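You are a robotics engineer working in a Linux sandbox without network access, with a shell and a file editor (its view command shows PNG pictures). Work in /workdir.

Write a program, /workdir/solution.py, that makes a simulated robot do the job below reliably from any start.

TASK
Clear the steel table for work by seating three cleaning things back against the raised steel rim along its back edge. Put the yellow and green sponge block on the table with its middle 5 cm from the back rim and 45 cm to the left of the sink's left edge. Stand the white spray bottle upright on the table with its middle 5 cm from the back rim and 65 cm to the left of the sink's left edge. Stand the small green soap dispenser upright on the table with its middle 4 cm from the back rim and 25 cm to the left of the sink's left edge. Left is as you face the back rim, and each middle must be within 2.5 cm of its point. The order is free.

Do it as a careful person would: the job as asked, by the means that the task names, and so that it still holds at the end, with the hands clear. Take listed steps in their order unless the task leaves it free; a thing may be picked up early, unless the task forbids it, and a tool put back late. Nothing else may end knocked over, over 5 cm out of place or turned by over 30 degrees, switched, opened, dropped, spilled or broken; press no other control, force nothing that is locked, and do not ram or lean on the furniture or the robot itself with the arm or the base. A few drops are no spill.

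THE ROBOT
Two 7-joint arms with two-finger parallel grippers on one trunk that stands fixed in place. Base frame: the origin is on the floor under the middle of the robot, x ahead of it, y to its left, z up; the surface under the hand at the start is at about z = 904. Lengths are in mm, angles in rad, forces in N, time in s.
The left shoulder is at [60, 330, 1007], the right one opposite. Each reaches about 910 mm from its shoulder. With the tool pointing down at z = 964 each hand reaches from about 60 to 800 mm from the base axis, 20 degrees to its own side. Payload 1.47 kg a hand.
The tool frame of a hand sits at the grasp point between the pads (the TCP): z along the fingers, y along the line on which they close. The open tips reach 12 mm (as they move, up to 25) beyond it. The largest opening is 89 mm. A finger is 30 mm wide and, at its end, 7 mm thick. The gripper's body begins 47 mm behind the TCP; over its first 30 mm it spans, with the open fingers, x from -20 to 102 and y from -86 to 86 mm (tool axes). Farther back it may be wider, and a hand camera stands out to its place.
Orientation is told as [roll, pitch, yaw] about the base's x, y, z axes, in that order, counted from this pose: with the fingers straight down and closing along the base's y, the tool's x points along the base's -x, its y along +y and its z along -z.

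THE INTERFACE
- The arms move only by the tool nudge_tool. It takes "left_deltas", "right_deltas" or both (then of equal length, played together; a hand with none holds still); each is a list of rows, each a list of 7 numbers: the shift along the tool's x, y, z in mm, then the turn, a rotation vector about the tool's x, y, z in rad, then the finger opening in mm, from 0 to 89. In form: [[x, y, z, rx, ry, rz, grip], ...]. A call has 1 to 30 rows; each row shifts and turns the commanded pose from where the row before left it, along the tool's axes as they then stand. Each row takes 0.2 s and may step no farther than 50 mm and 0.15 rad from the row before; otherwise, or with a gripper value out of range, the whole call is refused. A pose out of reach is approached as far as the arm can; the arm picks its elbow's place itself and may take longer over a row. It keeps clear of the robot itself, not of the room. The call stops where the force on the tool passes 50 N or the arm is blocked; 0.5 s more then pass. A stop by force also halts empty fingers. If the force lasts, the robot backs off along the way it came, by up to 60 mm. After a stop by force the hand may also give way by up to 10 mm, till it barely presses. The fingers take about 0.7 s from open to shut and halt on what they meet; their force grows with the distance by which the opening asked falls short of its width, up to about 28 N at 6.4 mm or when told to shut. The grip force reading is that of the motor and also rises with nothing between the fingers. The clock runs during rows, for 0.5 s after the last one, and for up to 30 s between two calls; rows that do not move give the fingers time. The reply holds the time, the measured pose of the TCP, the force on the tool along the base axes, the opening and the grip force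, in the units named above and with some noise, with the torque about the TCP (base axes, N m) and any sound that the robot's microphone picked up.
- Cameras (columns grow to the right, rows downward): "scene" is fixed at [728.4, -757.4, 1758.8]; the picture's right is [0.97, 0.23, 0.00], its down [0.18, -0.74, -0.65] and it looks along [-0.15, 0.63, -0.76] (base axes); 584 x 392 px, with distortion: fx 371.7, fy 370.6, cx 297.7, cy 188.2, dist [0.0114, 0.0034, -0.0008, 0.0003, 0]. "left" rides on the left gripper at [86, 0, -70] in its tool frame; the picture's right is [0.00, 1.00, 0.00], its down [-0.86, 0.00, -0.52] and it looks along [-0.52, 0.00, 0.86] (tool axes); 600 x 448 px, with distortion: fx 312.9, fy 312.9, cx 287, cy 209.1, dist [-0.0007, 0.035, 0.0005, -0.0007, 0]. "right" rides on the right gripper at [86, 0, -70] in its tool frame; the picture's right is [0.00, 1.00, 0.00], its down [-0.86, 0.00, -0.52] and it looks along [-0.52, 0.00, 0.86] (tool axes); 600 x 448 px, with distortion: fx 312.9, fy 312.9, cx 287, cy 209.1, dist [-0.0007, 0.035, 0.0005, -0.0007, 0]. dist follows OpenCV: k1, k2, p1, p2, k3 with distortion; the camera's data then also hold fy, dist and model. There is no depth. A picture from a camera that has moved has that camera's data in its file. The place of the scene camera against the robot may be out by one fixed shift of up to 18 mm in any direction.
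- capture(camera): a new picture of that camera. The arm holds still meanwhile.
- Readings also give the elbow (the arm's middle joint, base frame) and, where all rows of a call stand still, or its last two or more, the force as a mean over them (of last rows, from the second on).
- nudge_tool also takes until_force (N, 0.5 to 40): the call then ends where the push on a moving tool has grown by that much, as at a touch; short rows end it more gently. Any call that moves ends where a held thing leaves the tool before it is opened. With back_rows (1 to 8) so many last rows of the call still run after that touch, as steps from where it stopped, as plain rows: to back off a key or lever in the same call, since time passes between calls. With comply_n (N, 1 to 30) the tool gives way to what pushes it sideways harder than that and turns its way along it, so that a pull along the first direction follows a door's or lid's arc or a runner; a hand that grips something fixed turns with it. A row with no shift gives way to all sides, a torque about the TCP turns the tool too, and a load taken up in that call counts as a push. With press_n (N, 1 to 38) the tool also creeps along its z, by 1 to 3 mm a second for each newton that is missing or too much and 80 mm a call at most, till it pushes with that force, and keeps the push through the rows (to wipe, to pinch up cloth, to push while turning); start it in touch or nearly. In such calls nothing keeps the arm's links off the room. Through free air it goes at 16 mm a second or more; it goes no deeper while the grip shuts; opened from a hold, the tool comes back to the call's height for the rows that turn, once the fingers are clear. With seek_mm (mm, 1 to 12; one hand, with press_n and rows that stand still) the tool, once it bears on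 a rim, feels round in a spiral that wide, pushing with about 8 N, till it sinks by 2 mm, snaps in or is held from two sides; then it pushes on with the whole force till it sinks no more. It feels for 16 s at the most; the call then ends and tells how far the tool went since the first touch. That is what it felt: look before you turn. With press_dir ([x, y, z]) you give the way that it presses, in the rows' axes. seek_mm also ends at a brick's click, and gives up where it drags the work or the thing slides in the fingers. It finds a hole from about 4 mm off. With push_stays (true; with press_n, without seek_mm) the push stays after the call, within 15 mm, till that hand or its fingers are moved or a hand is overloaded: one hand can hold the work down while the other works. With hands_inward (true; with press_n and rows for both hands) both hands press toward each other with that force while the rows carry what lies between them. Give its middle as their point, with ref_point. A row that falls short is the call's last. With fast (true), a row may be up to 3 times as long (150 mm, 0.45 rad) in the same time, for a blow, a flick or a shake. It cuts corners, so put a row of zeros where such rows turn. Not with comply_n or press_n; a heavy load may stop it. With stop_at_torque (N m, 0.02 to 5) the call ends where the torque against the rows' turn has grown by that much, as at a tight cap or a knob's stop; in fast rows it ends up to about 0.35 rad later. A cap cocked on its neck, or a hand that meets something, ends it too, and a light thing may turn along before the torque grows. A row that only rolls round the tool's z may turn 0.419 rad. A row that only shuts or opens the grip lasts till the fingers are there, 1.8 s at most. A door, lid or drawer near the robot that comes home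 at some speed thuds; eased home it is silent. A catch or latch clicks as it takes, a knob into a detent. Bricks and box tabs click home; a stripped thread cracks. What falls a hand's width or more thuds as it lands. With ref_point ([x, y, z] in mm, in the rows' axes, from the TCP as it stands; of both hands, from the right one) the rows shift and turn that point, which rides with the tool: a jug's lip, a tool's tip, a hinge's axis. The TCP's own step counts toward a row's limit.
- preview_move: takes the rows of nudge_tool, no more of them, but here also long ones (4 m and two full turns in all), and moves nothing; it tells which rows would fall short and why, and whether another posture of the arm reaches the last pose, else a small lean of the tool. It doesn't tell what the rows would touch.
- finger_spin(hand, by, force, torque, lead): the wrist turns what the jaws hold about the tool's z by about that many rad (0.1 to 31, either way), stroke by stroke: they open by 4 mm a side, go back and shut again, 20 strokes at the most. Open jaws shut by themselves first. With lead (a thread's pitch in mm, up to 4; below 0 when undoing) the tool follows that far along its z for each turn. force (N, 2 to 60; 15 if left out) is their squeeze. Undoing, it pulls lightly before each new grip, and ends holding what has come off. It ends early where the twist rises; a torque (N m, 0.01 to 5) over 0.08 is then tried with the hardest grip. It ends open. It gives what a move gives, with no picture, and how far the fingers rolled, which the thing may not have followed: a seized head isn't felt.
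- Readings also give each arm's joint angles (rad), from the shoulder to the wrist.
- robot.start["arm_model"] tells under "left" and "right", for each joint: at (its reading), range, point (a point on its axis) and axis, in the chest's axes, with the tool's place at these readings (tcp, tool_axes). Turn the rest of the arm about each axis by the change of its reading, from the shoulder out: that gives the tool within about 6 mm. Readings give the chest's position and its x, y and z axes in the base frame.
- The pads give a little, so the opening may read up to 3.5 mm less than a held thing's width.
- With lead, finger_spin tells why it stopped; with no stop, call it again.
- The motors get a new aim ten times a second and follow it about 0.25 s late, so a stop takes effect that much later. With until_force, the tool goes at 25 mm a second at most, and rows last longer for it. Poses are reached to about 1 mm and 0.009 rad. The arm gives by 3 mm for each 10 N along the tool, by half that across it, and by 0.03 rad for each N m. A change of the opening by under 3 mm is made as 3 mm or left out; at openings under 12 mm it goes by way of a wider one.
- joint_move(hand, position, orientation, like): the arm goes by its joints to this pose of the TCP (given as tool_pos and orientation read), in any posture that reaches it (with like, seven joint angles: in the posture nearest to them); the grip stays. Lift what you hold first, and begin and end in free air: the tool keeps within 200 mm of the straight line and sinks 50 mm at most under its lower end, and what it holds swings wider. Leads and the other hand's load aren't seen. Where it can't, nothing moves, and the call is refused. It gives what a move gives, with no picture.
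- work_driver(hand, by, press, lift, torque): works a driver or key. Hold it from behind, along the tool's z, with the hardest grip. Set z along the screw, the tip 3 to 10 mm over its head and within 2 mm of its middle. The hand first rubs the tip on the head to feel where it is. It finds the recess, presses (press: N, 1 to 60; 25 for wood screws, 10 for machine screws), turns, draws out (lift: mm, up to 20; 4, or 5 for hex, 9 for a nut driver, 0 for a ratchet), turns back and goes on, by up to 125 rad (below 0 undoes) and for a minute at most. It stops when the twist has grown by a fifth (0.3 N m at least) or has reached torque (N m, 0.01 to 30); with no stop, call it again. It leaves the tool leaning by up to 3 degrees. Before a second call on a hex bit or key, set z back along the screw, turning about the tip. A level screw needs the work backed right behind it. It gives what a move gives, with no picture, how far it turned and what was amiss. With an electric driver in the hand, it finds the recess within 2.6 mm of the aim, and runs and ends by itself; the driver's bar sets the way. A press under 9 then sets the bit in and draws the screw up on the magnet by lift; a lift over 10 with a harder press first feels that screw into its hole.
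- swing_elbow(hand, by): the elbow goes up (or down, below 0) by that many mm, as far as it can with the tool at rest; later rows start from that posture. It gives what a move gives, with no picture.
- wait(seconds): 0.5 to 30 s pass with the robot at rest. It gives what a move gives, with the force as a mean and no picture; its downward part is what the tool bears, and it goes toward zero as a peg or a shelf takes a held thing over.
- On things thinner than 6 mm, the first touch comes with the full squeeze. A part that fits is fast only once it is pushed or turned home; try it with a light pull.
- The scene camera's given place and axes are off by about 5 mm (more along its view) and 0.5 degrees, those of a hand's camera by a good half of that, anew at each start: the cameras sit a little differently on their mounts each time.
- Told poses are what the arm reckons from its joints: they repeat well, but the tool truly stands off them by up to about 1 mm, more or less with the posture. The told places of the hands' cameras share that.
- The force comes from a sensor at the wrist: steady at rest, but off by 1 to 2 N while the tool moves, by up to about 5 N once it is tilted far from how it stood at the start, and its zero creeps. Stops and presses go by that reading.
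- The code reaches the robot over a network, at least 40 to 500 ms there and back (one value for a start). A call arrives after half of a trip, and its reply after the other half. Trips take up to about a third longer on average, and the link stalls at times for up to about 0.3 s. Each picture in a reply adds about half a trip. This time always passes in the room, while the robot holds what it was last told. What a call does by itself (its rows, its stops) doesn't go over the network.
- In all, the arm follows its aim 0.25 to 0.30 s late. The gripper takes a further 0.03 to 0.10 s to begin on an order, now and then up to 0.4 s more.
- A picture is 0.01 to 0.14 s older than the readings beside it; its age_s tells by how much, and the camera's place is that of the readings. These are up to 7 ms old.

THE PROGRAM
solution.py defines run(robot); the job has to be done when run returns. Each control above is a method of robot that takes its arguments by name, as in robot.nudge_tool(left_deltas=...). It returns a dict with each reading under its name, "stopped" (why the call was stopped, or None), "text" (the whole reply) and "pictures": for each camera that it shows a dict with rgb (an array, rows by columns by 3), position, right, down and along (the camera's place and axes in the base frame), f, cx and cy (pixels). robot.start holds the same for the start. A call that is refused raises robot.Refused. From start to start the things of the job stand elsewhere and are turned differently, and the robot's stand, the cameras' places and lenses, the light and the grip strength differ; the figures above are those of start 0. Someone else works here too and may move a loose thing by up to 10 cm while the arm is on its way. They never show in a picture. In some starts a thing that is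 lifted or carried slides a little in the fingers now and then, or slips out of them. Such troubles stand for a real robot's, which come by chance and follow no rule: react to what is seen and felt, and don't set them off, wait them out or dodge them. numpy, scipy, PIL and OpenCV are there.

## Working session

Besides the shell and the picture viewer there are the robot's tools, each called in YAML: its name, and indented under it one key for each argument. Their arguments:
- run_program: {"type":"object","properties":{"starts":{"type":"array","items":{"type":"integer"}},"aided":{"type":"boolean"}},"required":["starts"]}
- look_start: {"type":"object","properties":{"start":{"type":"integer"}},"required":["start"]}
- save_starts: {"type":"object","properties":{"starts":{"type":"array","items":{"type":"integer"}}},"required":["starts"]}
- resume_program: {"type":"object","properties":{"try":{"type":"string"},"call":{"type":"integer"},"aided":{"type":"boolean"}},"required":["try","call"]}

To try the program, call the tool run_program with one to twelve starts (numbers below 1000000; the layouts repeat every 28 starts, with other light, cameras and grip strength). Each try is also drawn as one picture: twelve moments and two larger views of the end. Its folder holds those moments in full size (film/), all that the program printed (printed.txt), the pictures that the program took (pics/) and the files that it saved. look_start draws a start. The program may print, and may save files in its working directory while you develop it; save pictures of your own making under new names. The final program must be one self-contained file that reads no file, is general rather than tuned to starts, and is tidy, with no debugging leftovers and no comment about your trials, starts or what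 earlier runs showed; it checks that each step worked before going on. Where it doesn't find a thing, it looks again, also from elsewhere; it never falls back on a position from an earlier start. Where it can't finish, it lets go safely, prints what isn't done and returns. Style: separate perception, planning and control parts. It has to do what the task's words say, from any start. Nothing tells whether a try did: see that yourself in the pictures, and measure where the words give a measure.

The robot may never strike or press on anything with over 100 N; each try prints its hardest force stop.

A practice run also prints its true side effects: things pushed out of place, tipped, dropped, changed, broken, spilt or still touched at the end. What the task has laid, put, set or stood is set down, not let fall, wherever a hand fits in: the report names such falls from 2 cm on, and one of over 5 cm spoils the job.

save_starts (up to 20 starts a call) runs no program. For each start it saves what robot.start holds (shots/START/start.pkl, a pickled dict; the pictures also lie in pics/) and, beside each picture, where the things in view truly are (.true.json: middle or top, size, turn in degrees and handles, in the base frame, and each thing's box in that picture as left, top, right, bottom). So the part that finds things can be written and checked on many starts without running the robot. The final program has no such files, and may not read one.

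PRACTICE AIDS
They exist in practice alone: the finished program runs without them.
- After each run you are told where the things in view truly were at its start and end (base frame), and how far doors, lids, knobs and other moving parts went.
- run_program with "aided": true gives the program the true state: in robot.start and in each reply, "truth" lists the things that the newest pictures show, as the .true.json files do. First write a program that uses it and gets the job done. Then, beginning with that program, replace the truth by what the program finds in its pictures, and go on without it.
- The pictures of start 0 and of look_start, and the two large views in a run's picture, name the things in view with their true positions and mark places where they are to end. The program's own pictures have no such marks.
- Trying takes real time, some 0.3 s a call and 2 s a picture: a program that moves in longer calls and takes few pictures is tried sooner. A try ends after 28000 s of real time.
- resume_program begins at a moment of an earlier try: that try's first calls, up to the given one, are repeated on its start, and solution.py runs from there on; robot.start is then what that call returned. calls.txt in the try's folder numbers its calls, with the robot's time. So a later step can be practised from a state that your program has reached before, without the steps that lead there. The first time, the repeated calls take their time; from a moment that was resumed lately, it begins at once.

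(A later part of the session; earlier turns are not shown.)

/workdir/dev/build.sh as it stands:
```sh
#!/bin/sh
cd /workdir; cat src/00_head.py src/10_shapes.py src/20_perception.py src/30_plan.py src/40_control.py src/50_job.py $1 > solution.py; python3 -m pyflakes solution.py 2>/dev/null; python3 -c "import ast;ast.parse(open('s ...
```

run_program:
  starts: [71,83,84,85,86,87,88,89]
  aided: true

```text
start 71: the program crashed; ended at 124 s after 56 calls; force stops 0; side effects: none; picture: runs/028_start71/film.png
truly, at the start (base frame, mm): sponge middle [756.0, -153.0, 920.0]; steel table top top [590.0, -20.0, 904.0], turned -90.0 degrees; spray bottle middle [434.0, 0.0, 1039.0], turned -90.0 degrees; soap dispenser middle [464.0, -442.0, 972.0], turned -90.0 degrees; spray bottle trigger middle [434.0, 37.0, 1129.0], turned to -0.0 degrees (shut 0.0, open 20.0); red jar lid middle [498.0, 141.0, 907.0], turned -90.0 degrees; soap dispenser pump middle [464.0, -432.0, 1062.0], slid to -0.0 (shut 0.0, open 13.0)
truly, at the end (base frame, mm): sponge middle [756.0, -153.0, 920.0]; steel table top top [590.0, -20.0, 904.0], turned -90.0 degrees; spray bottle middle [440.0, -56.0, 1039.0], turned -89.0 degrees; soap dispenser middle [464.0, -442.0, 972.0], turned -90.0 degrees; spray bottle trigger middle [440.0, -20.0, 1129.0], turned to -0.0 degrees (shut 0.0, open 20.0); soap dispenser pump middle [464.0, -432.0, 1062.0], slid to -0.0 (shut 0.0, open 13.0); red jar lid middle [498.0, 141.0, 907.0], turned -90.0 degrees
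truly, parts that move: spray bottle trigger turns from 0 (shut) to 20 (open) degrees: -0 at the start, -0 to -0 on the way, -0 at the end; soap dispenser pump slides from 0 (shut) to 13 (open) mm: -0 at the start, -0 to -0 on the way, -0 at the end
Traceback (most recent call last):
  File "solution.py", line 1636, in run
    try: _run(REC)
         ~~~~^^^^^
  File "solution.py", line 1554, in run
    job.run()
    ~~~~~~~^^
  File "solution.py", line 1293, in run
    self.make(move)
    ~~~~~~~~~^^^^^^
  File "solution.py", line 1603, in g
    try: return f(self,*a)
                ~^^^^^^^^^
  File "solution.py", line 1392, in make
    self.carry(move)
    ~~~~~~~~~~^^^^^^
  File "solution.py", line 1603, in g
    try: return f(self,*a)
                ~^^^^^^^^^
  File "solution.py", line 1433, in carry
    self.lift(move, hold, self.seat_anew(move))
                          ~~~~~~~~~~~~~~^^^^^^
  File "solution.py", line 1603, in g
    try: return f(self,*a)
                ~^^^^^^^^^
  File "solution.py", line 1523, in seat_anew
    self.set_down(move)
    ~~~~~~~~~~~~~^^^^^^
  File "solution.py", line 1621, in sd
    log('SET_DOWN'); return _sd(self,*a)
                            ~~~^^^^^^^^^
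  File "solution.py", line 1508, in set_down
    driver.give_way(hand, free, place[2] - handling.sink)
    ~~~~~~~~~~~~~~~^^^^^^^^^^^^^^^^^^^^^^^^^^^^^^^^^^^^^^
  File "solution.py", line 1641, in gw
    log('   give_way',self.force(hand)-free); _gw(self,hand,free,floor)
                                              ~~~^^^^^^^^^^^^^^^^^^^^^^
  File "solution.py", line 1227, in give_way
    step[2] = -sink * np.clip(here[2] - floor, 0, 6)
              ^^^^^
TypeError: The numpy boolean negative, the `-` operator, is not supported, use the `~` operator or the logical_not function instead.

start 83: the program crashed; ended at 129 s after 70 calls; force stops 0; side effects: none; picture: runs/028_start83/film.png
truly, at the start (base frame, mm): sponge middle [311.0, 182.0, 920.0]; steel table top top [490.0, -70.0, 904.0], turned -90.0 degrees; spray bottle middle [546.0, 223.0, 1039.0], turned -90.0 degrees; soap dispenser middle [314.0, -401.0, 972.0], turned -90.0 degrees; soap dispenser pump middle [314.0, -391.0, 1062.0], slid to -0.0 (shut 0.0, open 13.0); red jar lid middle [398.0, 369.0, 907.0], turned -90.0 degrees
truly, at the end (base frame, mm): sponge middle [311.0, 182.0, 920.0]; steel table top top [490.0, -70.0, 904.0], turned -90.0 degrees; spray bottle middle [732.0, 111.0, 1039.0], turned -86.0 degrees; soap dispenser middle [314.0, -401.0, 972.0], turned -90.0 degrees; spray bottle trigger middle [729.0, 148.0, 1129.0], turned to -0.0 degrees (shut 0.0, open 20.0); sink plug middle [711.0, 337.0, 918.0], turned -90.0 degrees; red jar lid middle [398.0, 369.0, 907.0], turned -90.0 degrees
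truly, parts that move: soap dispenser pump slides from 0 (shut) to 13 (open) mm: -0 at the start, -0 to -0 on the way, -0 at the end; spray bottle trigger turns from 0 (shut) to 20 (open) degrees: -0 at the start, -0 to -0 on the way, -0 at the end
Traceback (most recent call last):
  File "solution.py", line 1636, in run
    try: _run(REC)
         ~~~~^^^^^
  File "solution.py", line 1554, in run
    job.run()
    ~~~~~~~^^
  File "solution.py", line 1293, in run
    self.make(move)
    ~~~~~~~~~^^^^^^
  File "solution.py", line 1603, in g
    try: return f(self,*a)
                ~^^^^^^^^^
  File "solution.py", line 1392, in make
    self.carry(move)
    ~~~~~~~~~~^^^^^^
  File "solution.py", line 1603, in g
    try: return f(self,*a)
                ~^^^^^^^^^
  File "solution.py", line 1433, in carry
    self.lift(move, hold, self.seat_anew(move))
                          ~~~~~~~~~~~~~~^^^^^^
  File "solution.py", line 1603, in g
    try: return f(self,*a)
                ~^^^^^^^^^
  File "solution.py", line 1523, in seat_anew
    self.set_down(move)
    ~~~~~~~~~~~~~^^^^^^
  File "solution.py", line 1621, in sd
    log('SET_DOWN'); return _sd(self,*a)
                            ~~~^^^^^^^^^
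  File "solution.py", line 1508, in set_down
    driver.give_way(hand, free, place[2] - handling.sink)
    ~~~~~~~~~~~~~~~^^^^^^^^^^^^^^^^^^^^^^^^^^^^^^^^^^^^^^
  File "solution.py", line 1641, in gw
    log('   give_way',self.force(hand)-free); _gw(self,hand,free,floor)
                                              ~~~^^^^^^^^^^^^^^^^^^^^^^
  File "solution.py", line 1227, in give_way
    step[2] = -sink * np.clip(here[2] - floor, 0, 6)
              ^^^^^
TypeError: The numpy boolean negative, the `-` operator, is not supported, use the `~` operator or the logical_not function instead.

start 84: the program crashed; ended at 147 s after 81 calls; force stops 0; side effects: none; picture: runs/028_start84/film.png
truly, at the start (base frame, mm): sponge middle [615.0, -109.0, 920.0]; steel table top top [540.0, -20.0, 904.0], turned -90.0 degrees; spray bottle middle [506.0, 177.0, 1039.0], turned -90.0 degrees; soap dispenser middle [461.0, -301.0, 972.0], turned -90.0 degrees; soap dispenser pump middle [461.0, -291.0, 1062.0], slid to -0.0 (shut 0.0, open 13.0); red jar lid middle [640.0, 300.0, 907.0], turned -90.0 degrees
truly, at the end (base frame, mm): sponge middle [615.0, -109.0, 920.0]; steel table top top [540.0, -20.0, 904.0], turned -90.0 degrees; spray bottle middle [830.0, 165.0, 1039.0], turned -110.0 degrees; soap dispenser middle [461.0, -301.0, 972.0], turned -90.0 degrees; spray bottle trigger middle [843.0, 199.0, 1129.0], turned to -0.0 degrees (shut 0.0, open 20.0); sink plug middle [761.0, 387.0, 918.0], turned -90.0 degrees; soap dispenser pump middle [461.0, -291.0, 1062.0], slid to -0.0 (shut 0.0, open 13.0)
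truly, parts that move: soap dispenser pump slides from 0 (shut) to 13 (open) mm: -0 at the start, -0 to -0 on the way, -0 at the end; spray bottle trigger turns from 0 (shut) to 20 (open) degrees: -0 at the start, -0 to -0 on the way, -0 at the end
Traceback (most recent call last):
  File "solution.py", line 1636, in run
    try: _run(REC)
         ~~~~^^^^^
  File "solution.py", line 1554, in run
    job.run()
    ~~~~~~~^^
  File "solution.py", line 1293, in run
    self.make(move)
    ~~~~~~~~~^^^^^^
  File "solution.py", line 1603, in g
    try: return f(self,*a)
                ~^^^^^^^^^
  File "solution.py", line 1392, in make
    self.carry(move)
    ~~~~~~~~~~^^^^^^
  File "solution.py", line 1603, in g
    try: return f(self,*a)
                ~^^^^^^^^^
  File "solution.py", line 1441, in carry
    self.let_go(move, hold)
    ~~~~~~~~~~~^^^^^^^^^^^^
  File "solution.py", line 1603, in g
    try: return f(self,*a)
                ~^^^^^^^^^
  File "solution.py", line 1534, in let_go
    self.set_down(move)
    ~~~~~~~~~~~~~^^^^^^
  File "solution.py", line 1621, in sd
    log('SET_DOWN'); return _sd(self,*a)
                            ~~~^^^^^^^^^
  File "solution.py", line 1508, in set_down
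    driver.give_way(hand, free, place[2] - handling.sink)
    ~~~~~~~~~~~~~~~^^^^^^^^^^^^^^^^^^^^^^^^^^^^^^^^^^^^^^
  File "solution.py", line 1641, in gw
    log('   give_way',self.force(hand)-free); _gw(self,hand,free,floor)
                                              ~~~^^^^^^^^^^^^^^^^^^^^^^
  File "solution.py", line 1227, in give_way
    step[2] = -sink * np.clip(here[2] - floor, 0, 6)
              ^^^^^
TypeError: The numpy boolean negative, the `-` operator, is not supported, use the `~` operator or the logical_not function instead.

start 85: the program crashed; ended at 160 s after 80 calls; force stops 0; side effects: none; picture: runs/028_start85/film.png
truly, at the start (base frame, mm): sponge middle [355.0, 91.0, 920.0]; steel table top top [490.0, 30.0, 904.0], turned -90.0 degrees; spray bottle middle [202.0, 271.0, 1039.0], turned -90.0 degrees; soap dispenser middle [233.0, -33.0, 972.0], turned -90.0 degrees; soap dispenser pump middle [233.0, -23.0, 1062.0], slid to -0.0 (shut 0.0, open 13.0); red jar lid middle [398.0, 418.0, 907.0], turned -90.0 degrees
truly, at the end (base frame, mm): sponge middle [355.0, 91.0, 920.0]; steel table top top [490.0, 30.0, 904.0], turned -90.0 degrees; spray bottle middle [202.0, 271.0, 1039.0], turned -90.0 degrees; soap dispenser middle [789.0, -192.0, 972.0], turned 92.0 degrees; soap dispenser pump middle [790.0, -202.0, 1062.0], slid to -0.0 (shut 0.0, open 13.0)
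truly, parts that move: soap dispenser pump slides from 0 (shut) to 13 (open) mm: -0 at the start, -0 to -0 on the way, -0 at the end; spray bottle trigger turns from 0 (shut) to 20 (open) degrees: -0 at the start, -0 to -0 on the way, -0 at the end; tap spout turns from 0 (shut) to 140 (open) degrees: 0 at the start, 0 to 0 on the way, 0 at the end
Traceback (most recent call last):
  File "solution.py", line 1636, in run
    try: _run(REC)
         ~~~~^^^^^
  File "solution.py", line 1554, in run
    job.run()
    ~~~~~~~^^
  File "solution.py", line 1293, in run
    self.make(move)
    ~~~~~~~~~^^^^^^
  File "solution.py", line 1603, in g
    try: return f(self,*a)
                ~^^^^^^^^^
  File "solution.py", line 1392, in make
    self.carry(move)
    ~~~~~~~~~~^^^^^^
  File "solution.py", line 1603, in g
    try: return f(self,*a)
                ~^^^^^^^^^
  File "solution.py", line 1441, in carry
    self.let_go(move, hold)
    ~~~~~~~~~~~^^^^^^^^^^^^
  File "solution.py", line 1603, in g
    try: return f(self,*a)
                ~^^^^^^^^^
  File "solution.py", line 1534, in let_go
    self.set_down(move)
    ~~~~~~~~~~~~~^^^^^^
  File "solution.py", line 1621, in sd
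    log('SET_DOWN'); return _sd(self,*a)
                            ~~~^^^^^^^^^
  File "solution.py", line 1508, in set_down
    driver.give_way(hand, free, place[2] - handling.sink)
    ~~~~~~~~~~~~~~~^^^^^^^^^^^^^^^^^^^^^^^^^^^^^^^^^^^^^^
  File "solution.py", line 1641, in gw
    log('   give_way',self.force(hand)-free); _gw(self,hand,free,floor)
                                              ~~~^^^^^^^^^^^^^^^^^^^^^^
  File "solution.py", line 1227, in give_way
    step[2] = -sink * np.clip(here[2] - floor, 0, 6)
              ^^^^^
TypeError: The numpy boolean negative, the `-` operator, is not supported, use the `~` operator or the logical_not function instead.

start 86: the program crashed; ended at 113 s after 58 calls; force stops 0; side effects: none; picture: runs/028_start86/film.png
truly, at the start (base frame, mm): sponge middle [783.0, -123.0, 920.0]; steel table top top [590.0, 130.0, 904.0], turned -90.0 degrees; spray bottle middle [640.0, 240.0, 1039.0], turned -90.0 degrees; soap dispenser middle [497.0, 32.0, 972.0], turned -90.0 degrees; soap bottle cap middle [545.0, -780.0, 1156.0], turned -78.0 degrees; dish soap bottle middle [545.0, -780.0, 1029.0], turned -78.0 degrees; tap spout middle [732.0, -564.0, 1200.0], turned to 0.0 degrees (shut 0.0, open 140.0); soap dispenser pump middle [497.0, 42.0, 1062.0], slid to -0.0 (shut 0.0, open 13.0); tap lever middle [747.0, -555.0, 1003.0], turned to 0.0 degrees (shut 0.0, open 42.0); tap temperature knob middle [758.0, -603.0, 1003.0], turned to -0.0 degrees (shut 0.0, open 90.0); spray bottle trigger middle [640.0, 277.0, 1129.0], turned to -0.0 degrees (shut 0.0, open 20.0); sink overflow tube middle [827.0, -543.0, 971.0], turned -76.0 degrees; dish brush middle [415.0, -540.0, 733.0], turned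 -87.0 degrees; steel drain cover middle [802.0, -458.0, 907.0], turned -90.0 degrees
truly, at the end (base frame, mm): sponge middle [783.0, -123.0, 920.0]; steel table top top [590.0, 130.0, 904.0], turned -90.0 degrees; spray bottle middle [630.0, 226.0, 1039.0], turned -86.0 degrees; soap dispenser middle [497.0, 32.0, 972.0], turned -90.0 degrees; spray bottle trigger middle [627.0, 262.0, 1129.0], turned to -0.0 degrees (shut 0.0, open 20.0); soap dispenser pump middle [497.0, 42.0, 1062.0], slid to -0.0 (shut 0.0, open 13.0); red jar lid middle [665.0, 450.0, 907.0], turned -90.0 degrees
truly, parts that move: tap spout turns from 0 (shut) to 140 (open) degrees: 0 at the start, 0 to 0 on the way, 0 at the end; soap dispenser pump slides from 0 (shut) to 13 (open) mm: -0 at the start, -0 to -0 on the way, -0 at the end; tap lever turns from 0 (shut) to 42 (open) degrees: 0 at the start, 0 to 0 on the way, 0 at the end; tap temperature knob turns from 0 (shut) to 90 (open) degrees: -0 at the start, -0 to -0 on the way, -0 at the end; spray bottle trigger turns from 0 (shut) to 20 (open) degrees: -0 at the start, -0 to -0 on the way, -0 at the end
Traceback (most recent call last):
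  File "solution.py", line 1636, in run
    try: _run(REC)
         ~~~~^^^^^
  File "solution.py", line 1554, in run
    job.run()
    ~~~~~~~^^
  File "solution.py", line 1293, in run
    self.make(move)
    ~~~~~~~~~^^^^^^
  File "solution.py", line 1603, in g
    try: return f(self,*a)
                ~^^^^^^^^^
  File "solution.py", line 1392, in make
    self.carry(move)
    ~~~~~~~~~~^^^^^^
  File "solution.py", line 1603, in g
    try: return f(self,*a)
                ~^^^^^^^^^
  File "solution.py", line 1433, in carry
    self.lift(move, hold, self.seat_anew(move))
                          ~~~~~~~~~~~~~~^^^^^^
  File "solution.py", line 1603, in g
    try: return f(self,*a)
                ~^^^^^^^^^
  File "solution.py", line 1523, in seat_anew
    self.set_down(move)
    ~~~~~~~~~~~~~^^^^^^
  File "solution.py", line 1621, in sd
    log('SET_DOWN'); return _sd(self,*a)
                            ~~~^^^^^^^^^
  File "solution.py", line 1508, in set_down
    driver.give_way(hand, free, place[2] - handling.sink)
    ~~~~~~~~~~~~~~~^^^^^^^^^^^^^^^^^^^^^^^^^^^^^^^^^^^^^^
  File "solution.py", line 1641, in gw
    log('   give_way',self.force(hand)-free); _gw(self,hand,free,floor)
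                                              ~~~^^^^^^^^^^^^^^^^^^^^^^
  File "solution.py", line 1227, in give_way
    step[2] = -sink * np.clip(here[2] - floor, 0, 6)
              ^^^^^
TypeError: The numpy boolean negative, the `-` operator, is not supported, use the `~` operator or the logical_not function instead.

start 87: the program crashed; ended at 155 s after 91 calls; force stops 0; side effects: none; picture: runs/028_start87/film.png
truly, at the start (base frame, mm): sponge middle [258.0, 418.0, 920.0]; steel table top top [490.0, 130.0, 904.0], turned -90.0 degrees; spray bottle middle [446.0, 464.0, 1039.0], turned -90.0 degrees; soap dispenser middle [534.0, 19.0, 972.0], turned -90.0 degrees; spray bottle trigger middle [446.0, 500.0, 1129.0], turned to -0.0 degrees (shut 0.0, open 20.0); soap dispenser pump middle [534.0, 29.0, 1062.0], slid to -0.0 (shut 0.0, open 13.0); red jar lid middle [398.0, 619.0, 907.0], turned -90.0 degrees
truly, at the end (base frame, mm): sponge middle [258.0, 418.0, 920.0]; steel table top top [490.0, 130.0, 904.0], turned -90.0 degrees; spray bottle middle [778.0, 310.0, 1039.0], turned -109.0 degrees; soap dispenser middle [534.0, 19.0, 972.0], turned -90.0 degrees; sink plug middle [711.0, 537.0, 918.0], turned -90.0 degrees; soap dispenser pump middle [534.0, 29.0, 1062.0], slid to -0.0 (shut 0.0, open 13.0); tap spout middle [632.0, -564.0, 1200.0], turned to 0.0 degrees (shut 0.0, open 140.0)
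truly, parts that move: spray bottle trigger turns from 0 (shut) to 20 (open) degrees: -0 at the start, -0 to -0 on the way, -0 at the end; soap dispenser pump slides from 0 (shut) to 13 (open) mm: -0 at the start, -0 to -0 on the way, -0 at the end; tap spout turns from 0 (shut) to 140 (open) degrees: 0 at the start, 0 to 0 on the way, 0 at the end; silver roller arm slides from 0 (shut) to 3 (open) mm: -0 at the start, -0 to -0 on the way, -0 at the end; silver drive wheel turns from 0 (shut) to 360 (open) degrees: 0 at the start, 0 to 0 on the way, 0 at the end
Traceback (most recent call last):
  File "solution.py", line 1636, in run
    try: _run(REC)
         ~~~~^^^^^
  File "solution.py", line 1554, in run
    job.run()
    ~~~~~~~^^
  File "solution.py", line 1293, in run
    self.make(move)
    ~~~~~~~~~^^^^^^
  File "solution.py", line 1603, in g
    try: return f(self,*a)
                ~^^^^^^^^^
  File "solution.py", line 1392, in make
    self.carry(move)
    ~~~~~~~~~~^^^^^^
  File "solution.py", line 1603, in g
    try: return f(self,*a)
                ~^^^^^^^^^
  File "solution.py", line 1441, in carry
    self.let_go(move, hold)
    ~~~~~~~~~~~^^^^^^^^^^^^
  File "solution.py", line 1603, in g
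    try: return f(self,*a)
                ~^^^^^^^^^
  File "solution.py", line 1534, in let_go
    self.set_down(move)
    ~~~~~~~~~~~~~^^^^^^
  File "solution.py", line 1621, in sd
    log('SET_DOWN'); return _sd(self,*a)
                            ~~~^^^^^^^^^
  File "solution.py", line 1508, in set_down
    driver.give_way(hand, free, place[2] - handling.sink)
    ~~~~~~~~~~~~~~~^^^^^^^^^^^^^^^^^^^^^^^^^^^^^^^^^^^^^^
  File "solution.py", line 1641, in gw
    log('   give_way',self.force(hand)-free); _gw(self,hand,free,floor)
                                              ~~~^^^^^^^^^^^^^^^^^^^^^^
  File "solution.py", line 1227, in give_way
    step[2] = -sink * np.clip(here[2] - floor, 0, 6)
              ^^^^^
TypeError: The numpy boolean negative, the `-` operator, is not supported, use the `~` operator or the logical_not function instead.

start 88: the program crashed; ended at 116 s after 64 calls; force stops 0; side effects: none; picture: runs/028_start88/film.png
truly, at the start (base frame, mm): sponge middle [542.0, 3.0, 920.0]; steel table top top [540.0, -20.0, 904.0], turned -90.0 degrees; spray bottle middle [722.0, 151.0, 1039.0], turned -90.0 degrees; soap dispenser middle [627.0, -228.0, 972.0], turned -90.0 degrees; soap dispenser pump middle [627.0, -218.0, 1062.0], slid to -0.0 (shut 0.0, open 13.0); red jar lid middle [621.0, 300.0, 907.0], turned -90.0 degrees
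truly, at the end (base frame, mm): sponge middle [542.0, 3.0, 920.0]; steel table top top [540.0, -20.0, 904.0], turned -90.0 degrees; spray bottle middle [835.0, 158.0, 1039.0], turned -90.0 degrees; soap dispenser middle [627.0, -228.0, 972.0], turned -90.0 degrees; spray bottle trigger middle [835.0, 194.0, 1129.0], turned to -0.0 degrees (shut 0.0, open 20.0); sink plug middle [761.0, 387.0, 918.0], turned -90.0 degrees; red jar lid middle [621.0, 300.0, 907.0], turned -90.0 degrees; soap dispenser pump middle [627.0, -218.0, 1062.0], slid to -0.0 (shut 0.0, open 13.0)
truly, parts that move: soap dispenser pump slides from 0 (shut) to 13 (open) mm: -0 at the start, -0 to -0 on the way, -0 at the end; spray bottle trigger turns from 0 (shut) to 20 (open) degrees: -0 at the start, -0 to -0 on the way, -0 at the end
Traceback (most recent call last):
  File "solution.py", line 1636, in run
    try: _run(REC)
         ~~~~^^^^^
  File "solution.py", line 1554, in run
    job.run()
    ~~~~~~~^^
  File "solution.py", line 1293, in run
    self.make(move)
    ~~~~~~~~~^^^^^^
  File "solution.py", line 1603, in g
    try: return f(self,*a)
                ~^^^^^^^^^
  File "solution.py", line 1392, in make
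    self.carry(move)
    ~~~~~~~~~~^^^^^^
  File "solution.py", line 1603, in g
    try: return f(self,*a)
                ~^^^^^^^^^
  File "solution.py", line 1441, in carry
    self.let_go(move, hold)
    ~~~~~~~~~~~^^^^^^^^^^^^
  File "solution.py", line 1603, in g
    try: return f(self,*a)
                ~^^^^^^^^^
  File "solution.py", line 1534, in let_go
    self.set_down(move)
    ~~~~~~~~~~~~~^^^^^^
  File "solution.py", line 1621, in sd
    log('SET_DOWN'); return _sd(self,*a)
                            ~~~^^^^^^^^^
  File "solution.py", line 1508, in set_down
    driver.give_way(hand, free, place[2] - handling.sink)
    ~~~~~~~~~~~~~~~^^^^^^^^^^^^^^^^^^^^^^^^^^^^^^^^^^^^^^
  File "solution.py", line 1641, in gw
    log('   give_way',self.force(hand)-free); _gw(self,hand,free,floor)
                                              ~~~^^^^^^^^^^^^^^^^^^^^^^
  File "solution.py", line 1227, in give_way
    step[2] = -sink * np.clip(here[2] - floor, 0, 6)
              ^^^^^
TypeError: The numpy boolean negative, the `-` operator, is not supported, use the `~` operator or the logical_not function instead.

start 89: the program crashed; ended at 167 s after 78 calls; force stops 0; side effects: spray trigger is still touched; picture: runs/028_start89/film.png
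truly, at the start (base frame, mm): sponge middle [553.0, -418.0, 920.0]; steel table top top [590.0, -20.0, 904.0], turned -90.0 degrees; spray bottle middle [614.0, -50.0, 1039.0], turned -90.0 degrees; soap dispenser middle [316.0, -456.0, 972.0], turned -90.0 degrees; soap dispenser pump middle [316.0, -446.0, 1062.0], slid to -0.0 (shut 0.0, open 13.0); spray bottle trigger middle [614.0, -13.0, 1129.0], turned to -0.0 degrees (shut 0.0, open 20.0); red jar lid middle [498.0, 133.0, 907.0], turned -90.0 degrees
truly, at the end (base frame, mm): sponge middle [553.0, -418.0, 920.0]; steel table top top [590.0, -20.0, 904.0], turned -90.0 degrees; spray bottle middle [879.0, 161.0, 1039.0], turned -100.0 degrees; soap dispenser middle [316.0, -456.0, 972.0], turned -90.0 degrees; spray bottle trigger middle [885.0, 197.0, 1129.0], turned to -0.0 degrees (shut 0.0, open 20.0); sink plug middle [811.0, 387.0, 918.0], turned -90.0 degrees; soap dispenser pump middle [316.0, -446.0, 1062.0], slid to -0.0 (shut 0.0, open 13.0); red jar lid middle [498.0, 133.0, 907.0], turned -90.0 degrees
truly, parts that move: soap dispenser pump slides from 0 (shut) to 13 (open) mm: -0 at the start, -0 to -0 on the way, -0 at the end; spray bottle trigger turns from 0 (shut) to 20 (open) degrees: -0 at the start, -0 to -0 on the way, -0 at the end
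Traceback (most recent call last):
  File "solution.py", line 1636, in run
    try: _run(REC)
         ~~~~^^^^^
  File "solution.py", line 1554, in run
    job.run()
    ~~~~~~~^^
  File "solution.py", line 1293, in run
    self.make(move)
    ~~~~~~~~~^^^^^^
  File "solution.py", line 1603, in g
    try: return f(self,*a)
                ~^^^^^^^^^
  File "solution.py", line 1392, in make
    self.carry(move)
    ~~~~~~~~~~^^^^^^
  File "solution.py", line 1603, in g
    try: return f(self,*a)
                ~^^^^^^^^^
  File "solution.py", line 1441, in carry
    self.let_go(move, hold)
    ~~~~~~~~~~~^^^^^^^^^^^^
  File "solution.py", line 1603, in g
    try: return f(self,*a)
                ~^^^^^^^^^
  File "solution.py", line 1534, in let_go
    self.set_down(move)
    ~~~~~~~~~~~~~^^^^^^
  File "solution.py", line 1621, in sd
    log('SET_DOWN'); return _sd(self,*a)
                            ~~~^^^^^^^^^
  File "solution.py", line 1508, in set_down
    driver.give_way(hand, free, place[2] - handling.sink)
    ~~~~~~~~~~~~~~~^^^^^^^^^^^^^^^^^^^^^^^^^^^^^^^^^^^^^^
  File "solution.py", line 1641, in gw
    log('   give_way',self.force(hand)-free); _gw(self,hand,free,floor)
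                                              ~~~^^^^^^^^^^^^^^^^^^^^^^
  File "solution.py", line 1227, in give_way
    step[2] = -sink * np.clip(here[2] - floor, 0, 6)
              ^^^^^
TypeError: The numpy boolean negative, the `-` operator, is not supported, use the `~` operator or the logical_not function instead.
```

```bash
cd /workdir; python3 - <<'E'
p='src/40_control.py'; s=open(p).read()
s=s.replace("step[2] = -sink * np.clip(here[2] - floor, 0, 6)","step[2] = -np.clip(here[2] - floor, 0, 6) if sink else 0.0")
open(p,'w').write(s)
E
dev/build.sh dev/rec.py
for s in 71 83 86; do echo == $s; awk '/^MOVE/{f=1} f' runs/028_start$s/log.txt | grep -v "track\|shot" | awk '/g 3[0-9]/{f=1} f' | cut -c1-190 | tail -32; done
```

```text
1647 solution.py
== 71
    89.8 l [429.9, -11.3, 1101.0] F [1.5, -0.3, -2.3] M [0.31, -0.14, 0.32] g 32.4 28.0 ([434.0, 0.0, 1039.0], -90.0, 0)
        slip [ 0.  -1.  -2.2  0.8  0. ] true rel [-59.   -2.   22.5] 0
    93.5 l [429.5, -11.2, 1128.6] F [2.1, -0.6, -10.4] M [0.51, -0.07, 0.3] g 34.8 27.9 ([435.0, -22.0, 1049.0], -89.0, 14)
        slip [-15.8  -2.1 -16.5  -9.    1.5] true rel [-79.5  10.7   7. ] 14
    96.1 l [429.5, -11.2, 1128.6] F [2.1, -0.5, -10.3] M [0.51, -0.06, 0.3] g 34.8 27.7 ([435.0, -22.0, 1049.0], -89.0, 14)
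    97.5 l [429.5, -11.2, 1128.6] F [2.1, -0.5, -10.4] M [0.52, -0.07, 0.31] g 34.8 27.6 ([435.0, -22.0, 1049.0], -89.0, 14)
   SWING [ -2.3 -59.4   0. ]
SET_DOWN
    98.8 l [429.5, -11.2, 1128.6] F [2.1, -0.5, -10.4] M [0.51, -0.07, 0.31] g 34.8 28.4 ([435.0, -22.0, 1049.0], -89.0, 14)
    100.2 l [429.5, -11.2, 1128.6] F [2.1, -0.5, -10.4] M [0.52, -0.07, 0.3] g 34.8 27.8 ([435.0, -22.0, 1049.0], -89.0, 14)
   SWING [ -2.3 -59.4   0. ]
    101.5 l [429.5, -11.2, 1128.6] F [2.1, -0.5, -10.4] M [0.51, -0.07, 0.31] g 34.8 27.9 ([435.0, -22.0, 1049.0], -89.0, 14)
    104.1 l [430.0, -10.9, 1123.8] F [2.5, -0.4, -7.0] M [0.46, -0.09, 0.32] g 34.8 28.0 ([436.0, -22.0, 1045.0], -89.0, 14) stopped in row 8 (left hand): the force on the tool changed by as
    106.2 l [429.0, -11.2, 1123.4] F [2.1, -1.1, -5.2] M [0.43, -0.1, 0.32] g 42.0 0.3 ([437.0, -24.0, 1045.0], -89.0, 14)
    112.9 l [428.6, -72.0, 1100.6] F [2.0, 0.1, -2.6] M [0.33, -0.14, 0.25] g 42.0 0.0 ([440.0, -56.0, 1039.0], -89.0, 0)
    115.4 l [428.6, -71.9, 1100.7] F [2.0, 0.0, -2.7] M [0.34, -0.14, 0.26] g 56.0 0.1 ([440.0, -56.0, 1039.0], -89.0, 0)
   give_way [-0.1  0.5  7.7]
    116.7 l [428.6, -71.9, 1100.7] F [2.0, 0.1, -2.6] M [0.33, -0.14, 0.25] g 56.0 0.0 ([440.0, -56.0, 1039.0], -89.0, 0)
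SEAT_ANEW cpu 0 bench [0.8 2.8] 0.0 | spr [-10.  -13.7] 1 miss inf | soa [2.3 0.9] 0 miss 471 | spo [2.6 1.6] 0 miss 167 litter [[498.0, 141.0, 29.0, 8.0], [806.0, 386.0, 35.0, 30.0]]
    118.1 l [428.6, -71.9, 1100.7] F [2.0, 0.0, -2.7] M [0.35, -0.15, 0.25] g 56.0 0.1 ([440.0, -56.0, 1039.0], -89.0, 0)
    120.4 l [428.6, -71.9, 1100.7] F [2.1, 0.0, -2.7] M [0.34, -0.14, 0.26] g 56.0 0.0 ([440.0, -56.0, 1039.0], -89.0, 0)
    123.5 l [405.6, -110.5, 1108.2] F [2.0, -0.1, -2.7] M [0.34, -0.14, 0.26] g 56.0 0.1 ([440.0, -56.0, 1039.0], -89.0, 0)
LET_GO cpu 0 bench [0.8 2.8] 0.0 | spr [2.1 0.8] -0 miss 490 | soa [2.3 0.9] 0 miss 471 | spo [2.6 1.6] 0 miss 167 litter [[498.0, 141.0, 29.0, 8.0], [806.0, 386.0, 35.0, 30.0]]
== 83
        slip [-4.   0.  -0.8  1.5  3. ] true rel [-64.1  -1.5  22.2] 0
    89.1 r [600.6, 180.1, 1128.8] F [0.4, 0.8, -7.7] M [-0.04, 0.07, -0.01] g 32.4 28.1 ([609.0, 187.0, 1062.0], -87.0, 0)
    90.2 r [600.6, 180.1, 1128.8] F [0.3, 0.8, -7.6] M [-0.05, 0.08, -0.02] g 32.4 27.7 ([609.0, 187.0, 1062.0], -87.0, 0)
   SWING [ 2.3  6.3 -0. ]
    91.3 r [600.6, 180.1, 1128.8] F [0.4, 0.7, -7.6] M [-0.05, 0.09, 0.0] g 32.4 27.6 ([609.0, 187.0, 1062.0], -87.0, 0)
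    95.1 r [662.6, 142.3, 1129.2] F [0.5, 0.5, -7.9] M [-0.02, 0.05, 0.01] g 32.4 27.4 ([671.0, 150.0, 1062.0], -87.0, 0)
        slip [-4.  -1.  -1.5  0.8  3. ] true rel [-64.3  -2.5  22.5] 0
    96.9 r [662.3, 142.5, 1129.2] F [0.3, 0.7, -7.7] M [-0.02, 0.07, 0.01] g 32.4 27.8 ([671.0, 150.0, 1062.0], -87.0, 0)
    98.0 r [662.3, 142.5, 1129.2] F [0.3, 0.7, -7.8] M [-0.02, 0.06, 0.02] g 32.4 27.9 ([671.0, 150.0, 1062.0], -87.0, 0)
   SWING [-6.1 -6.   0. ]
    99.2 r [662.3, 142.5, 1129.2] F [0.3, 0.7, -7.8] M [-0.02, 0.06, 0.0] g 32.4 27.9 ([671.0, 150.0, 1062.0], -87.0, 0)
    103.0 r [723.8, 105.7, 1128.6] F [0.3, 0.9, -7.9] M [-0.02, 0.06, -0.01] g 32.4 27.6 ([732.0, 113.0, 1055.0], -87.0, 0)
        slip [-10.8   1.9  -1.5   3.    6. ] true rel [-70.7  -1.4  22.9] 0
    104.8 r [724.3, 105.5, 1128.8] F [0.4, 0.9, -7.8] M [-0.02, 0.07, -0.01] g 32.4 27.8 ([732.0, 112.0, 1055.0], -87.0, 0)
    106.0 r [724.3, 105.5, 1128.8] F [0.3, 0.8, -7.8] M [-0.02, 0.05, -0.01] g 32.4 27.8 ([732.0, 112.0, 1055.0], -87.0, 0)
   SWING [-2.   0.1  0. ]
SET_DOWN
    107.1 r [724.3, 105.5, 1128.8] F [0.4, 0.9, -7.8] M [-0.02, 0.06, -0.01] g 32.4 28.2 ([732.0, 112.0, 1055.0], -87.0, 0)
    108.2 r [724.3, 105.5, 1128.8] F [0.3, 1.0, -7.7] M [-0.03, 0.08, -0.03] g 32.4 27.5 ([732.0, 112.0, 1055.0], -87.0, 0)
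   SWING [ 4.1  2.3 -0. ]
    109.3 r [724.3, 105.5, 1128.8] F [0.3, 0.8, -7.8] M [-0.02, 0.06, -0.01] g 32.4 28.1 ([732.0, 112.0, 1055.0], -87.0, 0)
    113.8 r [724.5, 105.1, 1112.3] F [0.6, 0.7, -3.7] M [-0.01, 0.1, 0.0] g 32.4 27.2 ([732.0, 112.0, 1039.0], -87.0, 0) stopped in row 17 (right hand): the force on the tool changed by as m
    115.5 r [724.4, 105.3, 1112.6] F [0.3, 1.4, -0.5] M [0.02, 0.03, -0.03] g 42.0 0.1 ([732.0, 111.0, 1039.0], -86.0, 0)
    117.6 r [724.8, 105.7, 1101.2] F [0.2, 0.8, 0.3] M [0.02, 0.01, -0.02] g 42.4 0.2 ([732.0, 111.0, 1039.0], -86.0, 0)
    119.7 r [724.3, 104.8, 1100.8] F [0.9, -0.1, -0.2] M [0.01, 0.01, -0.05] g 55.9 0.0 ([730.0, 112.0, 1039.0], -86.0, 1)
   give_way [ 0.6 -0.9  7.6]
    120.8 r [724.3, 104.8, 1100.9] F [1.0, -0.2, -0.4] M [0.01, 0.01, -0.04] g 55.9 0.0 ([730.0, 112.0, 1039.0], -86.0, 1)
SEAT_ANEW cpu 0 bench [-1.1  5. ] 0.0 | spr [-7.1  9.2] 1 miss 50 | soa [0.6 2.1] 2 miss 488 | spo [1.7 0.8] 0 miss 538 litter [[710.0, 337.0, 36.0, 30.0], [400.0, 369.0, 30.0, 8.0]]
    121.9 r [724.3, 104.8, 1100.9] F [0.9, -0.2, -0.4] M [0.0, 0.01, -0.05] g 55.9 0.0 ([731.0, 112.0, 1039.0], -86.0, 1)
    124.0 r [724.3, 104.9, 1100.9] F [0.9, -0.2, -0.4] M [0.01, 0.01, -0.03] g 55.9 0.1 ([731.0, 112.0, 1039.0], -86.0, 0)
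    128.3 r [651.9, 63.9, 1115.2] F [0.2, 0.7, 0.1] M [0.01, 0.01, -0.01] g 55.9 0.1 ([732.0, 111.0, 1039.0], -86.0, 0)
LET_GO cpu 0 bench [-1.1  5. ] 0.0 | spr [2. 3.] -1 miss 45 | soa [0.6 2.1] 2 miss 488 | spo [1.7 0.8] 0 miss 538 litter [[710.0, 337.0, 36.0, 30.0], [400.0, 369.0, 30.0, 8.0]]
== 86
    82.4 l [630.0, 232.0, 1101.2] F [-1.2, 0.8, 0.7] M [-0.03, 0.06, -0.08] g 32.4 22.3 ([640.0, 240.0, 1039.0], -90.0, 0)
        slip [ 0.   0.  -0.8  0.   0. ] true rel [-59.   -2.   23.4] 0
    85.1 l [630.9, 232.8, 1128.4] F [-0.8, 0.5, -7.8] M [0.01, 0.03, -0.12] g 32.7 21.7 ([636.0, 235.0, 1052.0], -87.0, 4)
        slip [-14.8   2.   -3.7   0.8   6. ] true rel [-74.2   0.7  19.1] 4
    87.2 l [630.8, 232.7, 1128.5] F [-0.9, 0.3, -7.7] M [0.01, 0.02, -0.1] g 32.7 21.6 ([636.0, 235.0, 1052.0], -87.0, 4)
    88.4 l [630.8, 232.7, 1128.5] F [-1.0, 0.7, -7.7] M [0.01, 0.02, -0.16] g 32.7 21.8 ([636.0, 235.0, 1052.0], -87.0, 4)
   SWING [-23.6 -21.1   0. ]
SET_DOWN
    89.6 l [630.8, 232.7, 1128.5] F [-1.1, 0.7, -7.8] M [0.01, 0.01, -0.17] g 32.7 21.5 ([636.0, 235.0, 1052.0], -87.0, 4)
    90.8 l [630.8, 232.7, 1128.5] F [-1.0, 0.8, -8.0] M [0.02, -0.02, -0.17] g 32.7 21.6 ([636.0, 235.0, 1052.0], -87.0, 4)
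   SWING [-30.3 -22.4   0. ]
    92.0 l [630.8, 232.7, 1128.5] F [-1.0, 0.7, -7.8] M [0.01, 0.0, -0.16] g 32.7 21.7 ([636.0, 235.0, 1052.0], -87.0, 4)
    95.5 l [630.7, 231.8, 1116.9] F [-0.8, 0.4, -3.8] M [0.01, -0.01, -0.15] g 32.7 21.4 ([635.0, 234.0, 1041.0], -87.0, 4) stopped in row 14 (left hand): the force on the tool changed by as
    97.2 l [630.7, 232.8, 1116.3] F [-0.8, 0.6, -2.3] M [0.0, 0.08, -0.18] g 40.8 0.1 ([636.0, 232.0, 1041.0], -86.0, 4)
    101.7 l [600.7, 209.5, 1101.4] F [-0.9, 0.6, 0.8] M [-0.07, 0.06, -0.15] g 41.7 0.1 ([630.0, 226.0, 1039.0], -86.0, 0)
    104.0 l [600.8, 209.4, 1101.5] F [-1.0, 0.8, 0.5] M [-0.05, 0.02, -0.17] g 55.5 0.1 ([630.0, 226.0, 1039.0], -86.0, 0)
   give_way [0.  0.1 8.3]
    105.2 l [600.8, 209.4, 1101.5] F [-1.0, 0.7, 0.6] M [-0.06, 0.03, -0.16] g 55.5 0.1 ([630.0, 226.0, 1039.0], -86.0, 0)
SEAT_ANEW cpu 0 bench [-0.  0.] 0.0 | spr [-5.  10.5] 2 miss 256 | soa [-2.1 -0.1] -3 miss 413 | spo [-2.   1.7] 0 miss 252 litter [[663.0, 449.0, 29.0, 8.0], [804.0, 533.0, 36.0, 30.0]]
    106.4 l [600.8, 209.4, 1101.5] F [-1.2, 1.0, 0.6] M [-0.07, 0.03, -0.22] g 55.5 0.1 ([630.0, 226.0, 1039.0], -86.0, 0)
    108.5 l [600.8, 209.4, 1101.5] F [-1.1, 0.8, 0.3] M [-0.04, -0.01, -0.18] g 55.5 0.0 ([630.0, 226.0, 1039.0], -86.0, 0)
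    112.8 l [528.0, 168.1, 1116.7] F [-0.9, 0.4, 0.4] M [-0.02, 0.01, -0.11] g 55.5 0.0 ([630.0, 226.0, 1039.0], -86.0, 0)
LET_GO cpu 0 bench [-0.  0.] 0.0 | spr [-0.6  1. ] -0 miss 264 | soa [-2.1 -0.1] -3 miss 413 | spo [-2.   1.7] 0 miss 252 litter [[663.0, 449.0, 29.0, 8.0], [804.0, 533.0, 36.0, 30.0]]
```

run_program:
  starts: [71,83,84,85,86,89]
  aided: true

```text
start 71: the program ran to its end; ended at 402 s after 193 calls; force stops 0; side effects: none; picture: runs/029_start71/film.png
truly, at the start (base frame, mm): sponge middle [756.0, -153.0, 920.0]; steel table top top [590.0, -20.0, 904.0], turned -90.0 degrees; spray bottle middle [434.0, 0.0, 1039.0], turned -90.0 degrees; soap dispenser middle [464.0, -442.0, 972.0], turned -90.0 degrees; spray bottle trigger middle [434.0, 37.0, 1129.0], turned to -0.0 degrees (shut 0.0, open 20.0); red jar lid middle [498.0, 141.0, 907.0], turned -90.0 degrees; soap dispenser pump middle [464.0, -432.0, 1062.0], slid to -0.0 (shut 0.0, open 13.0)
truly, at the end (base frame, mm): sponge middle [872.0, -35.0, 920.0]; steel table top top [590.0, -20.0, 904.0], turned -90.0 degrees; spray bottle middle [877.0, 162.0, 1039.0], turned -130.0 degrees; soap dispenser middle [889.0, -239.0, 972.0], turned -96.0 degrees
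truly, parts that move: spray bottle trigger turns from 0 (shut) to 20 (open) degrees: -0 at the start, -0 to -0 on the way, -0 at the end; soap dispenser pump slides from 0 (shut) to 13 (open) mm: -0 at the start, -0 to -0 on the way, -0 at the end; tap spout turns from 0 (shut) to 140 (open) degrees: 0 at the start, 0 to 0 on the way, 0 at the end

start 83: the program ran to its end; ended at 387 s after 216 calls; force stops 0; side effects: none; picture: runs/029_start83/film.png
truly, at the start (base frame, mm): sponge middle [311.0, 182.0, 920.0]; steel table top top [490.0, -70.0, 904.0], turned -90.0 degrees; spray bottle middle [546.0, 223.0, 1039.0], turned -90.0 degrees; soap dispenser middle [314.0, -401.0, 972.0], turned -90.0 degrees; soap dispenser pump middle [314.0, -391.0, 1062.0], slid to -0.0 (shut 0.0, open 13.0); red jar lid middle [398.0, 369.0, 907.0], turned -90.0 degrees
truly, at the end (base frame, mm): sponge middle [772.0, -85.0, 920.0]; steel table top top [490.0, -70.0, 904.0], turned -90.0 degrees; spray bottle middle [777.0, 113.0, 1039.0], turned -89.0 degrees; soap dispenser middle [790.0, -286.0, 972.0], turned -95.0 degrees
truly, parts that move: soap dispenser pump slides from 0 (shut) to 13 (open) mm: -0 at the start, -0 to 0.1 on the way, -0 at the end; spray bottle trigger turns from 0 (shut) to 20 (open) degrees: -0 at the start, -0 to -0 on the way, -0 at the end; tap spout turns from 0 (shut) to 140 (open) degrees: 0 at the start, 0 to 0 on the way, 0 at the end; can opener head slides from 0 (shut) to 100 (open) mm: -0 at the start, -0 to -0 on the way, -0 at the end
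Starting over with the soap dispenser: it slipped out of the fingers.

start 84: the program ran to its end; ended at 343 s after 184 calls; force stops 0; side effects: none; picture: runs/029_start84/film.png
truly, at the start (base frame, mm): sponge middle [615.0, -109.0, 920.0]; steel table top top [540.0, -20.0, 904.0], turned -90.0 degrees; spray bottle middle [506.0, 177.0, 1039.0], turned -90.0 degrees; soap dispenser middle [461.0, -301.0, 972.0], turned -90.0 degrees; soap dispenser pump middle [461.0, -291.0, 1062.0], slid to -0.0 (shut 0.0, open 13.0); red jar lid middle [640.0, 300.0, 907.0], turned -90.0 degrees
truly, at the end (base frame, mm): sponge middle [824.0, -36.0, 920.0]; steel table top top [540.0, -20.0, 904.0], turned -90.0 degrees; spray bottle middle [832.0, 165.0, 1039.0], turned -107.0 degrees; soap dispenser middle [842.0, -239.0, 972.0], turned -108.0 degrees
truly, parts that move: soap dispenser pump slides from 0 (shut) to 13 (open) mm: -0 at the start, -0 to -0 on the way, -0 at the end; spray bottle trigger turns from 0 (shut) to 20 (open) degrees: -0 at the start, -0 to -0 on the way, -0 at the end; tap spout turns from 0 (shut) to 140 (open) degrees: 0 at the start, 0 to 0 on the way, 0 at the end

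start 85: the program ran to its end; ended at 459 s after 231 calls; force stops 0; side effects: none; picture: runs/029_start85/film.png
truly, at the start (base frame, mm): sponge middle [355.0, 91.0, 920.0]; steel table top top [490.0, 30.0, 904.0], turned -90.0 degrees; spray bottle middle [202.0, 271.0, 1039.0], turned -90.0 degrees; soap dispenser middle [233.0, -33.0, 972.0], turned -90.0 degrees; soap dispenser pump middle [233.0, -23.0, 1062.0], slid to -0.0 (shut 0.0, open 13.0); red jar lid middle [398.0, 418.0, 907.0], turned -90.0 degrees
truly, at the end (base frame, mm): sponge middle [770.0, 8.0, 920.0]; steel table top top [490.0, 30.0, 904.0], turned -90.0 degrees; spray bottle middle [772.0, 206.0, 1039.0], turned -140.0 degrees; soap dispenser middle [790.0, -192.0, 972.0], turned 88.0 degrees
truly, parts that move: soap dispenser pump slides from 0 (shut) to 13 (open) mm: -0 at the start, -0 to -0 on the way, -0 at the end; spray bottle trigger turns from 0 (shut) to 20 (open) degrees: -0 at the start, -0 to -0 on the way, -0 at the end; tap spout turns from 0 (shut) to 140 (open) degrees: 0 at the start, 0 to 0 on the way, 0 at the end; can opener head slides from 0 (shut) to 100 (open) mm: -0 at the start, -0 to -0 on the way, -0 at the end; can opener crank turns from 0 (shut) to 360 (open) degrees: 0 at the start, 0 to 0 on the way, 0 at the end

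start 86: the program ran to its end; ended at 388 s after 199 calls; force stops 0; side effects: none; picture: runs/029_start86/film.png
truly, at the start (base frame, mm): sponge middle [783.0, -123.0, 920.0]; steel table top top [590.0, 130.0, 904.0], turned -90.0 degrees; spray bottle middle [640.0, 240.0, 1039.0], turned -90.0 degrees; soap dispenser middle [497.0, 32.0, 972.0], turned -90.0 degrees; soap bottle cap middle [545.0, -780.0, 1156.0], turned -78.0 degrees; dish soap bottle middle [545.0, -780.0, 1029.0], turned -78.0 degrees; tap spout middle [732.0, -564.0, 1200.0], turned to 0.0 degrees (shut 0.0, open 140.0); soap dispenser pump middle [497.0, 42.0, 1062.0], slid to -0.0 (shut 0.0, open 13.0); tap lever middle [747.0, -555.0, 1003.0], turned to 0.0 degrees (shut 0.0, open 42.0); tap temperature knob middle [758.0, -603.0, 1003.0], turned to -0.0 degrees (shut 0.0, open 90.0); spray bottle trigger middle [640.0, 277.0, 1129.0], turned to -0.0 degrees (shut 0.0, open 20.0); sink overflow tube middle [827.0, -543.0, 971.0], turned -76.0 degrees; dish brush middle [415.0, -540.0, 733.0], turned -87.0 degrees; steel drain cover middle [802.0, -458.0, 907.0], turned -90.0 degrees
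truly, at the end (base frame, mm): sponge middle [874.0, 108.0, 920.0]; steel table top top [590.0, 130.0, 904.0], turned -90.0 degrees; spray bottle middle [879.0, 308.0, 1039.0], turned -90.0 degrees; soap dispenser middle [888.0, -90.0, 972.0], turned -88.0 degrees
truly, parts that move: tap spout turns from 0 (shut) to 140 (open) degrees: 0 at the start, 0 to 0 on the way, 0 at the end; soap dispenser pump slides from 0 (shut) to 13 (open) mm: -0 at the start, -0 to -0 on the way, -0 at the end; tap lever turns from 0 (shut) to 42 (open) degrees: 0 at the start, 0 to 0 on the way, 0 at the end; tap temperature knob turns from 0 (shut) to 90 (open) degrees: -0 at the start, -0 to -0 on the way, -0 at the end; spray bottle trigger turns from 0 (shut) to 20 (open) degrees: -0 at the start, -0 to -0 on the way, -0 at the end

start 89: the program ran to its end; ended at 468 s after 219 calls; force stops 0; side effects: none; picture: runs/029_start89/film.png
truly, at the start (base frame, mm): sponge middle [553.0, -418.0, 920.0]; steel table top top [590.0, -20.0, 904.0], turned -90.0 degrees; spray bottle middle [614.0, -50.0, 1039.0], turned -90.0 degrees; soap dispenser middle [316.0, -456.0, 972.0], turned -90.0 degrees; soap dispenser pump middle [316.0, -446.0, 1062.0], slid to -0.0 (shut 0.0, open 13.0); spray bottle trigger middle [614.0, -13.0, 1129.0], turned to -0.0 degrees (shut 0.0, open 20.0); red jar lid middle [498.0, 133.0, 907.0], turned -90.0 degrees
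truly, at the end (base frame, mm): sponge middle [873.0, -37.0, 920.0]; steel table top top [590.0, -20.0, 904.0], turned -90.0 degrees; spray bottle middle [881.0, 162.0, 1039.0], turned -102.0 degrees; soap dispenser middle [893.0, -240.0, 972.0], turned -110.0 degrees
truly, parts that move: soap dispenser pump slides from 0 (shut) to 13 (open) mm: -0 at the start, -0 to -0 on the way, -0 at the end; spray bottle trigger turns from 0 (shut) to 20 (open) degrees: -0 at the start, -0 to -0 on the way, -0 at the end; tap lever turns from 0 (shut) to 42 (open) degrees: 0 at the start, 0 to 0 on the way, 0 at the end; tap spout turns from 0 (shut) to 140 (open) degrees: 0 at the start, 0 to 0 on the way, 0 at the end
```

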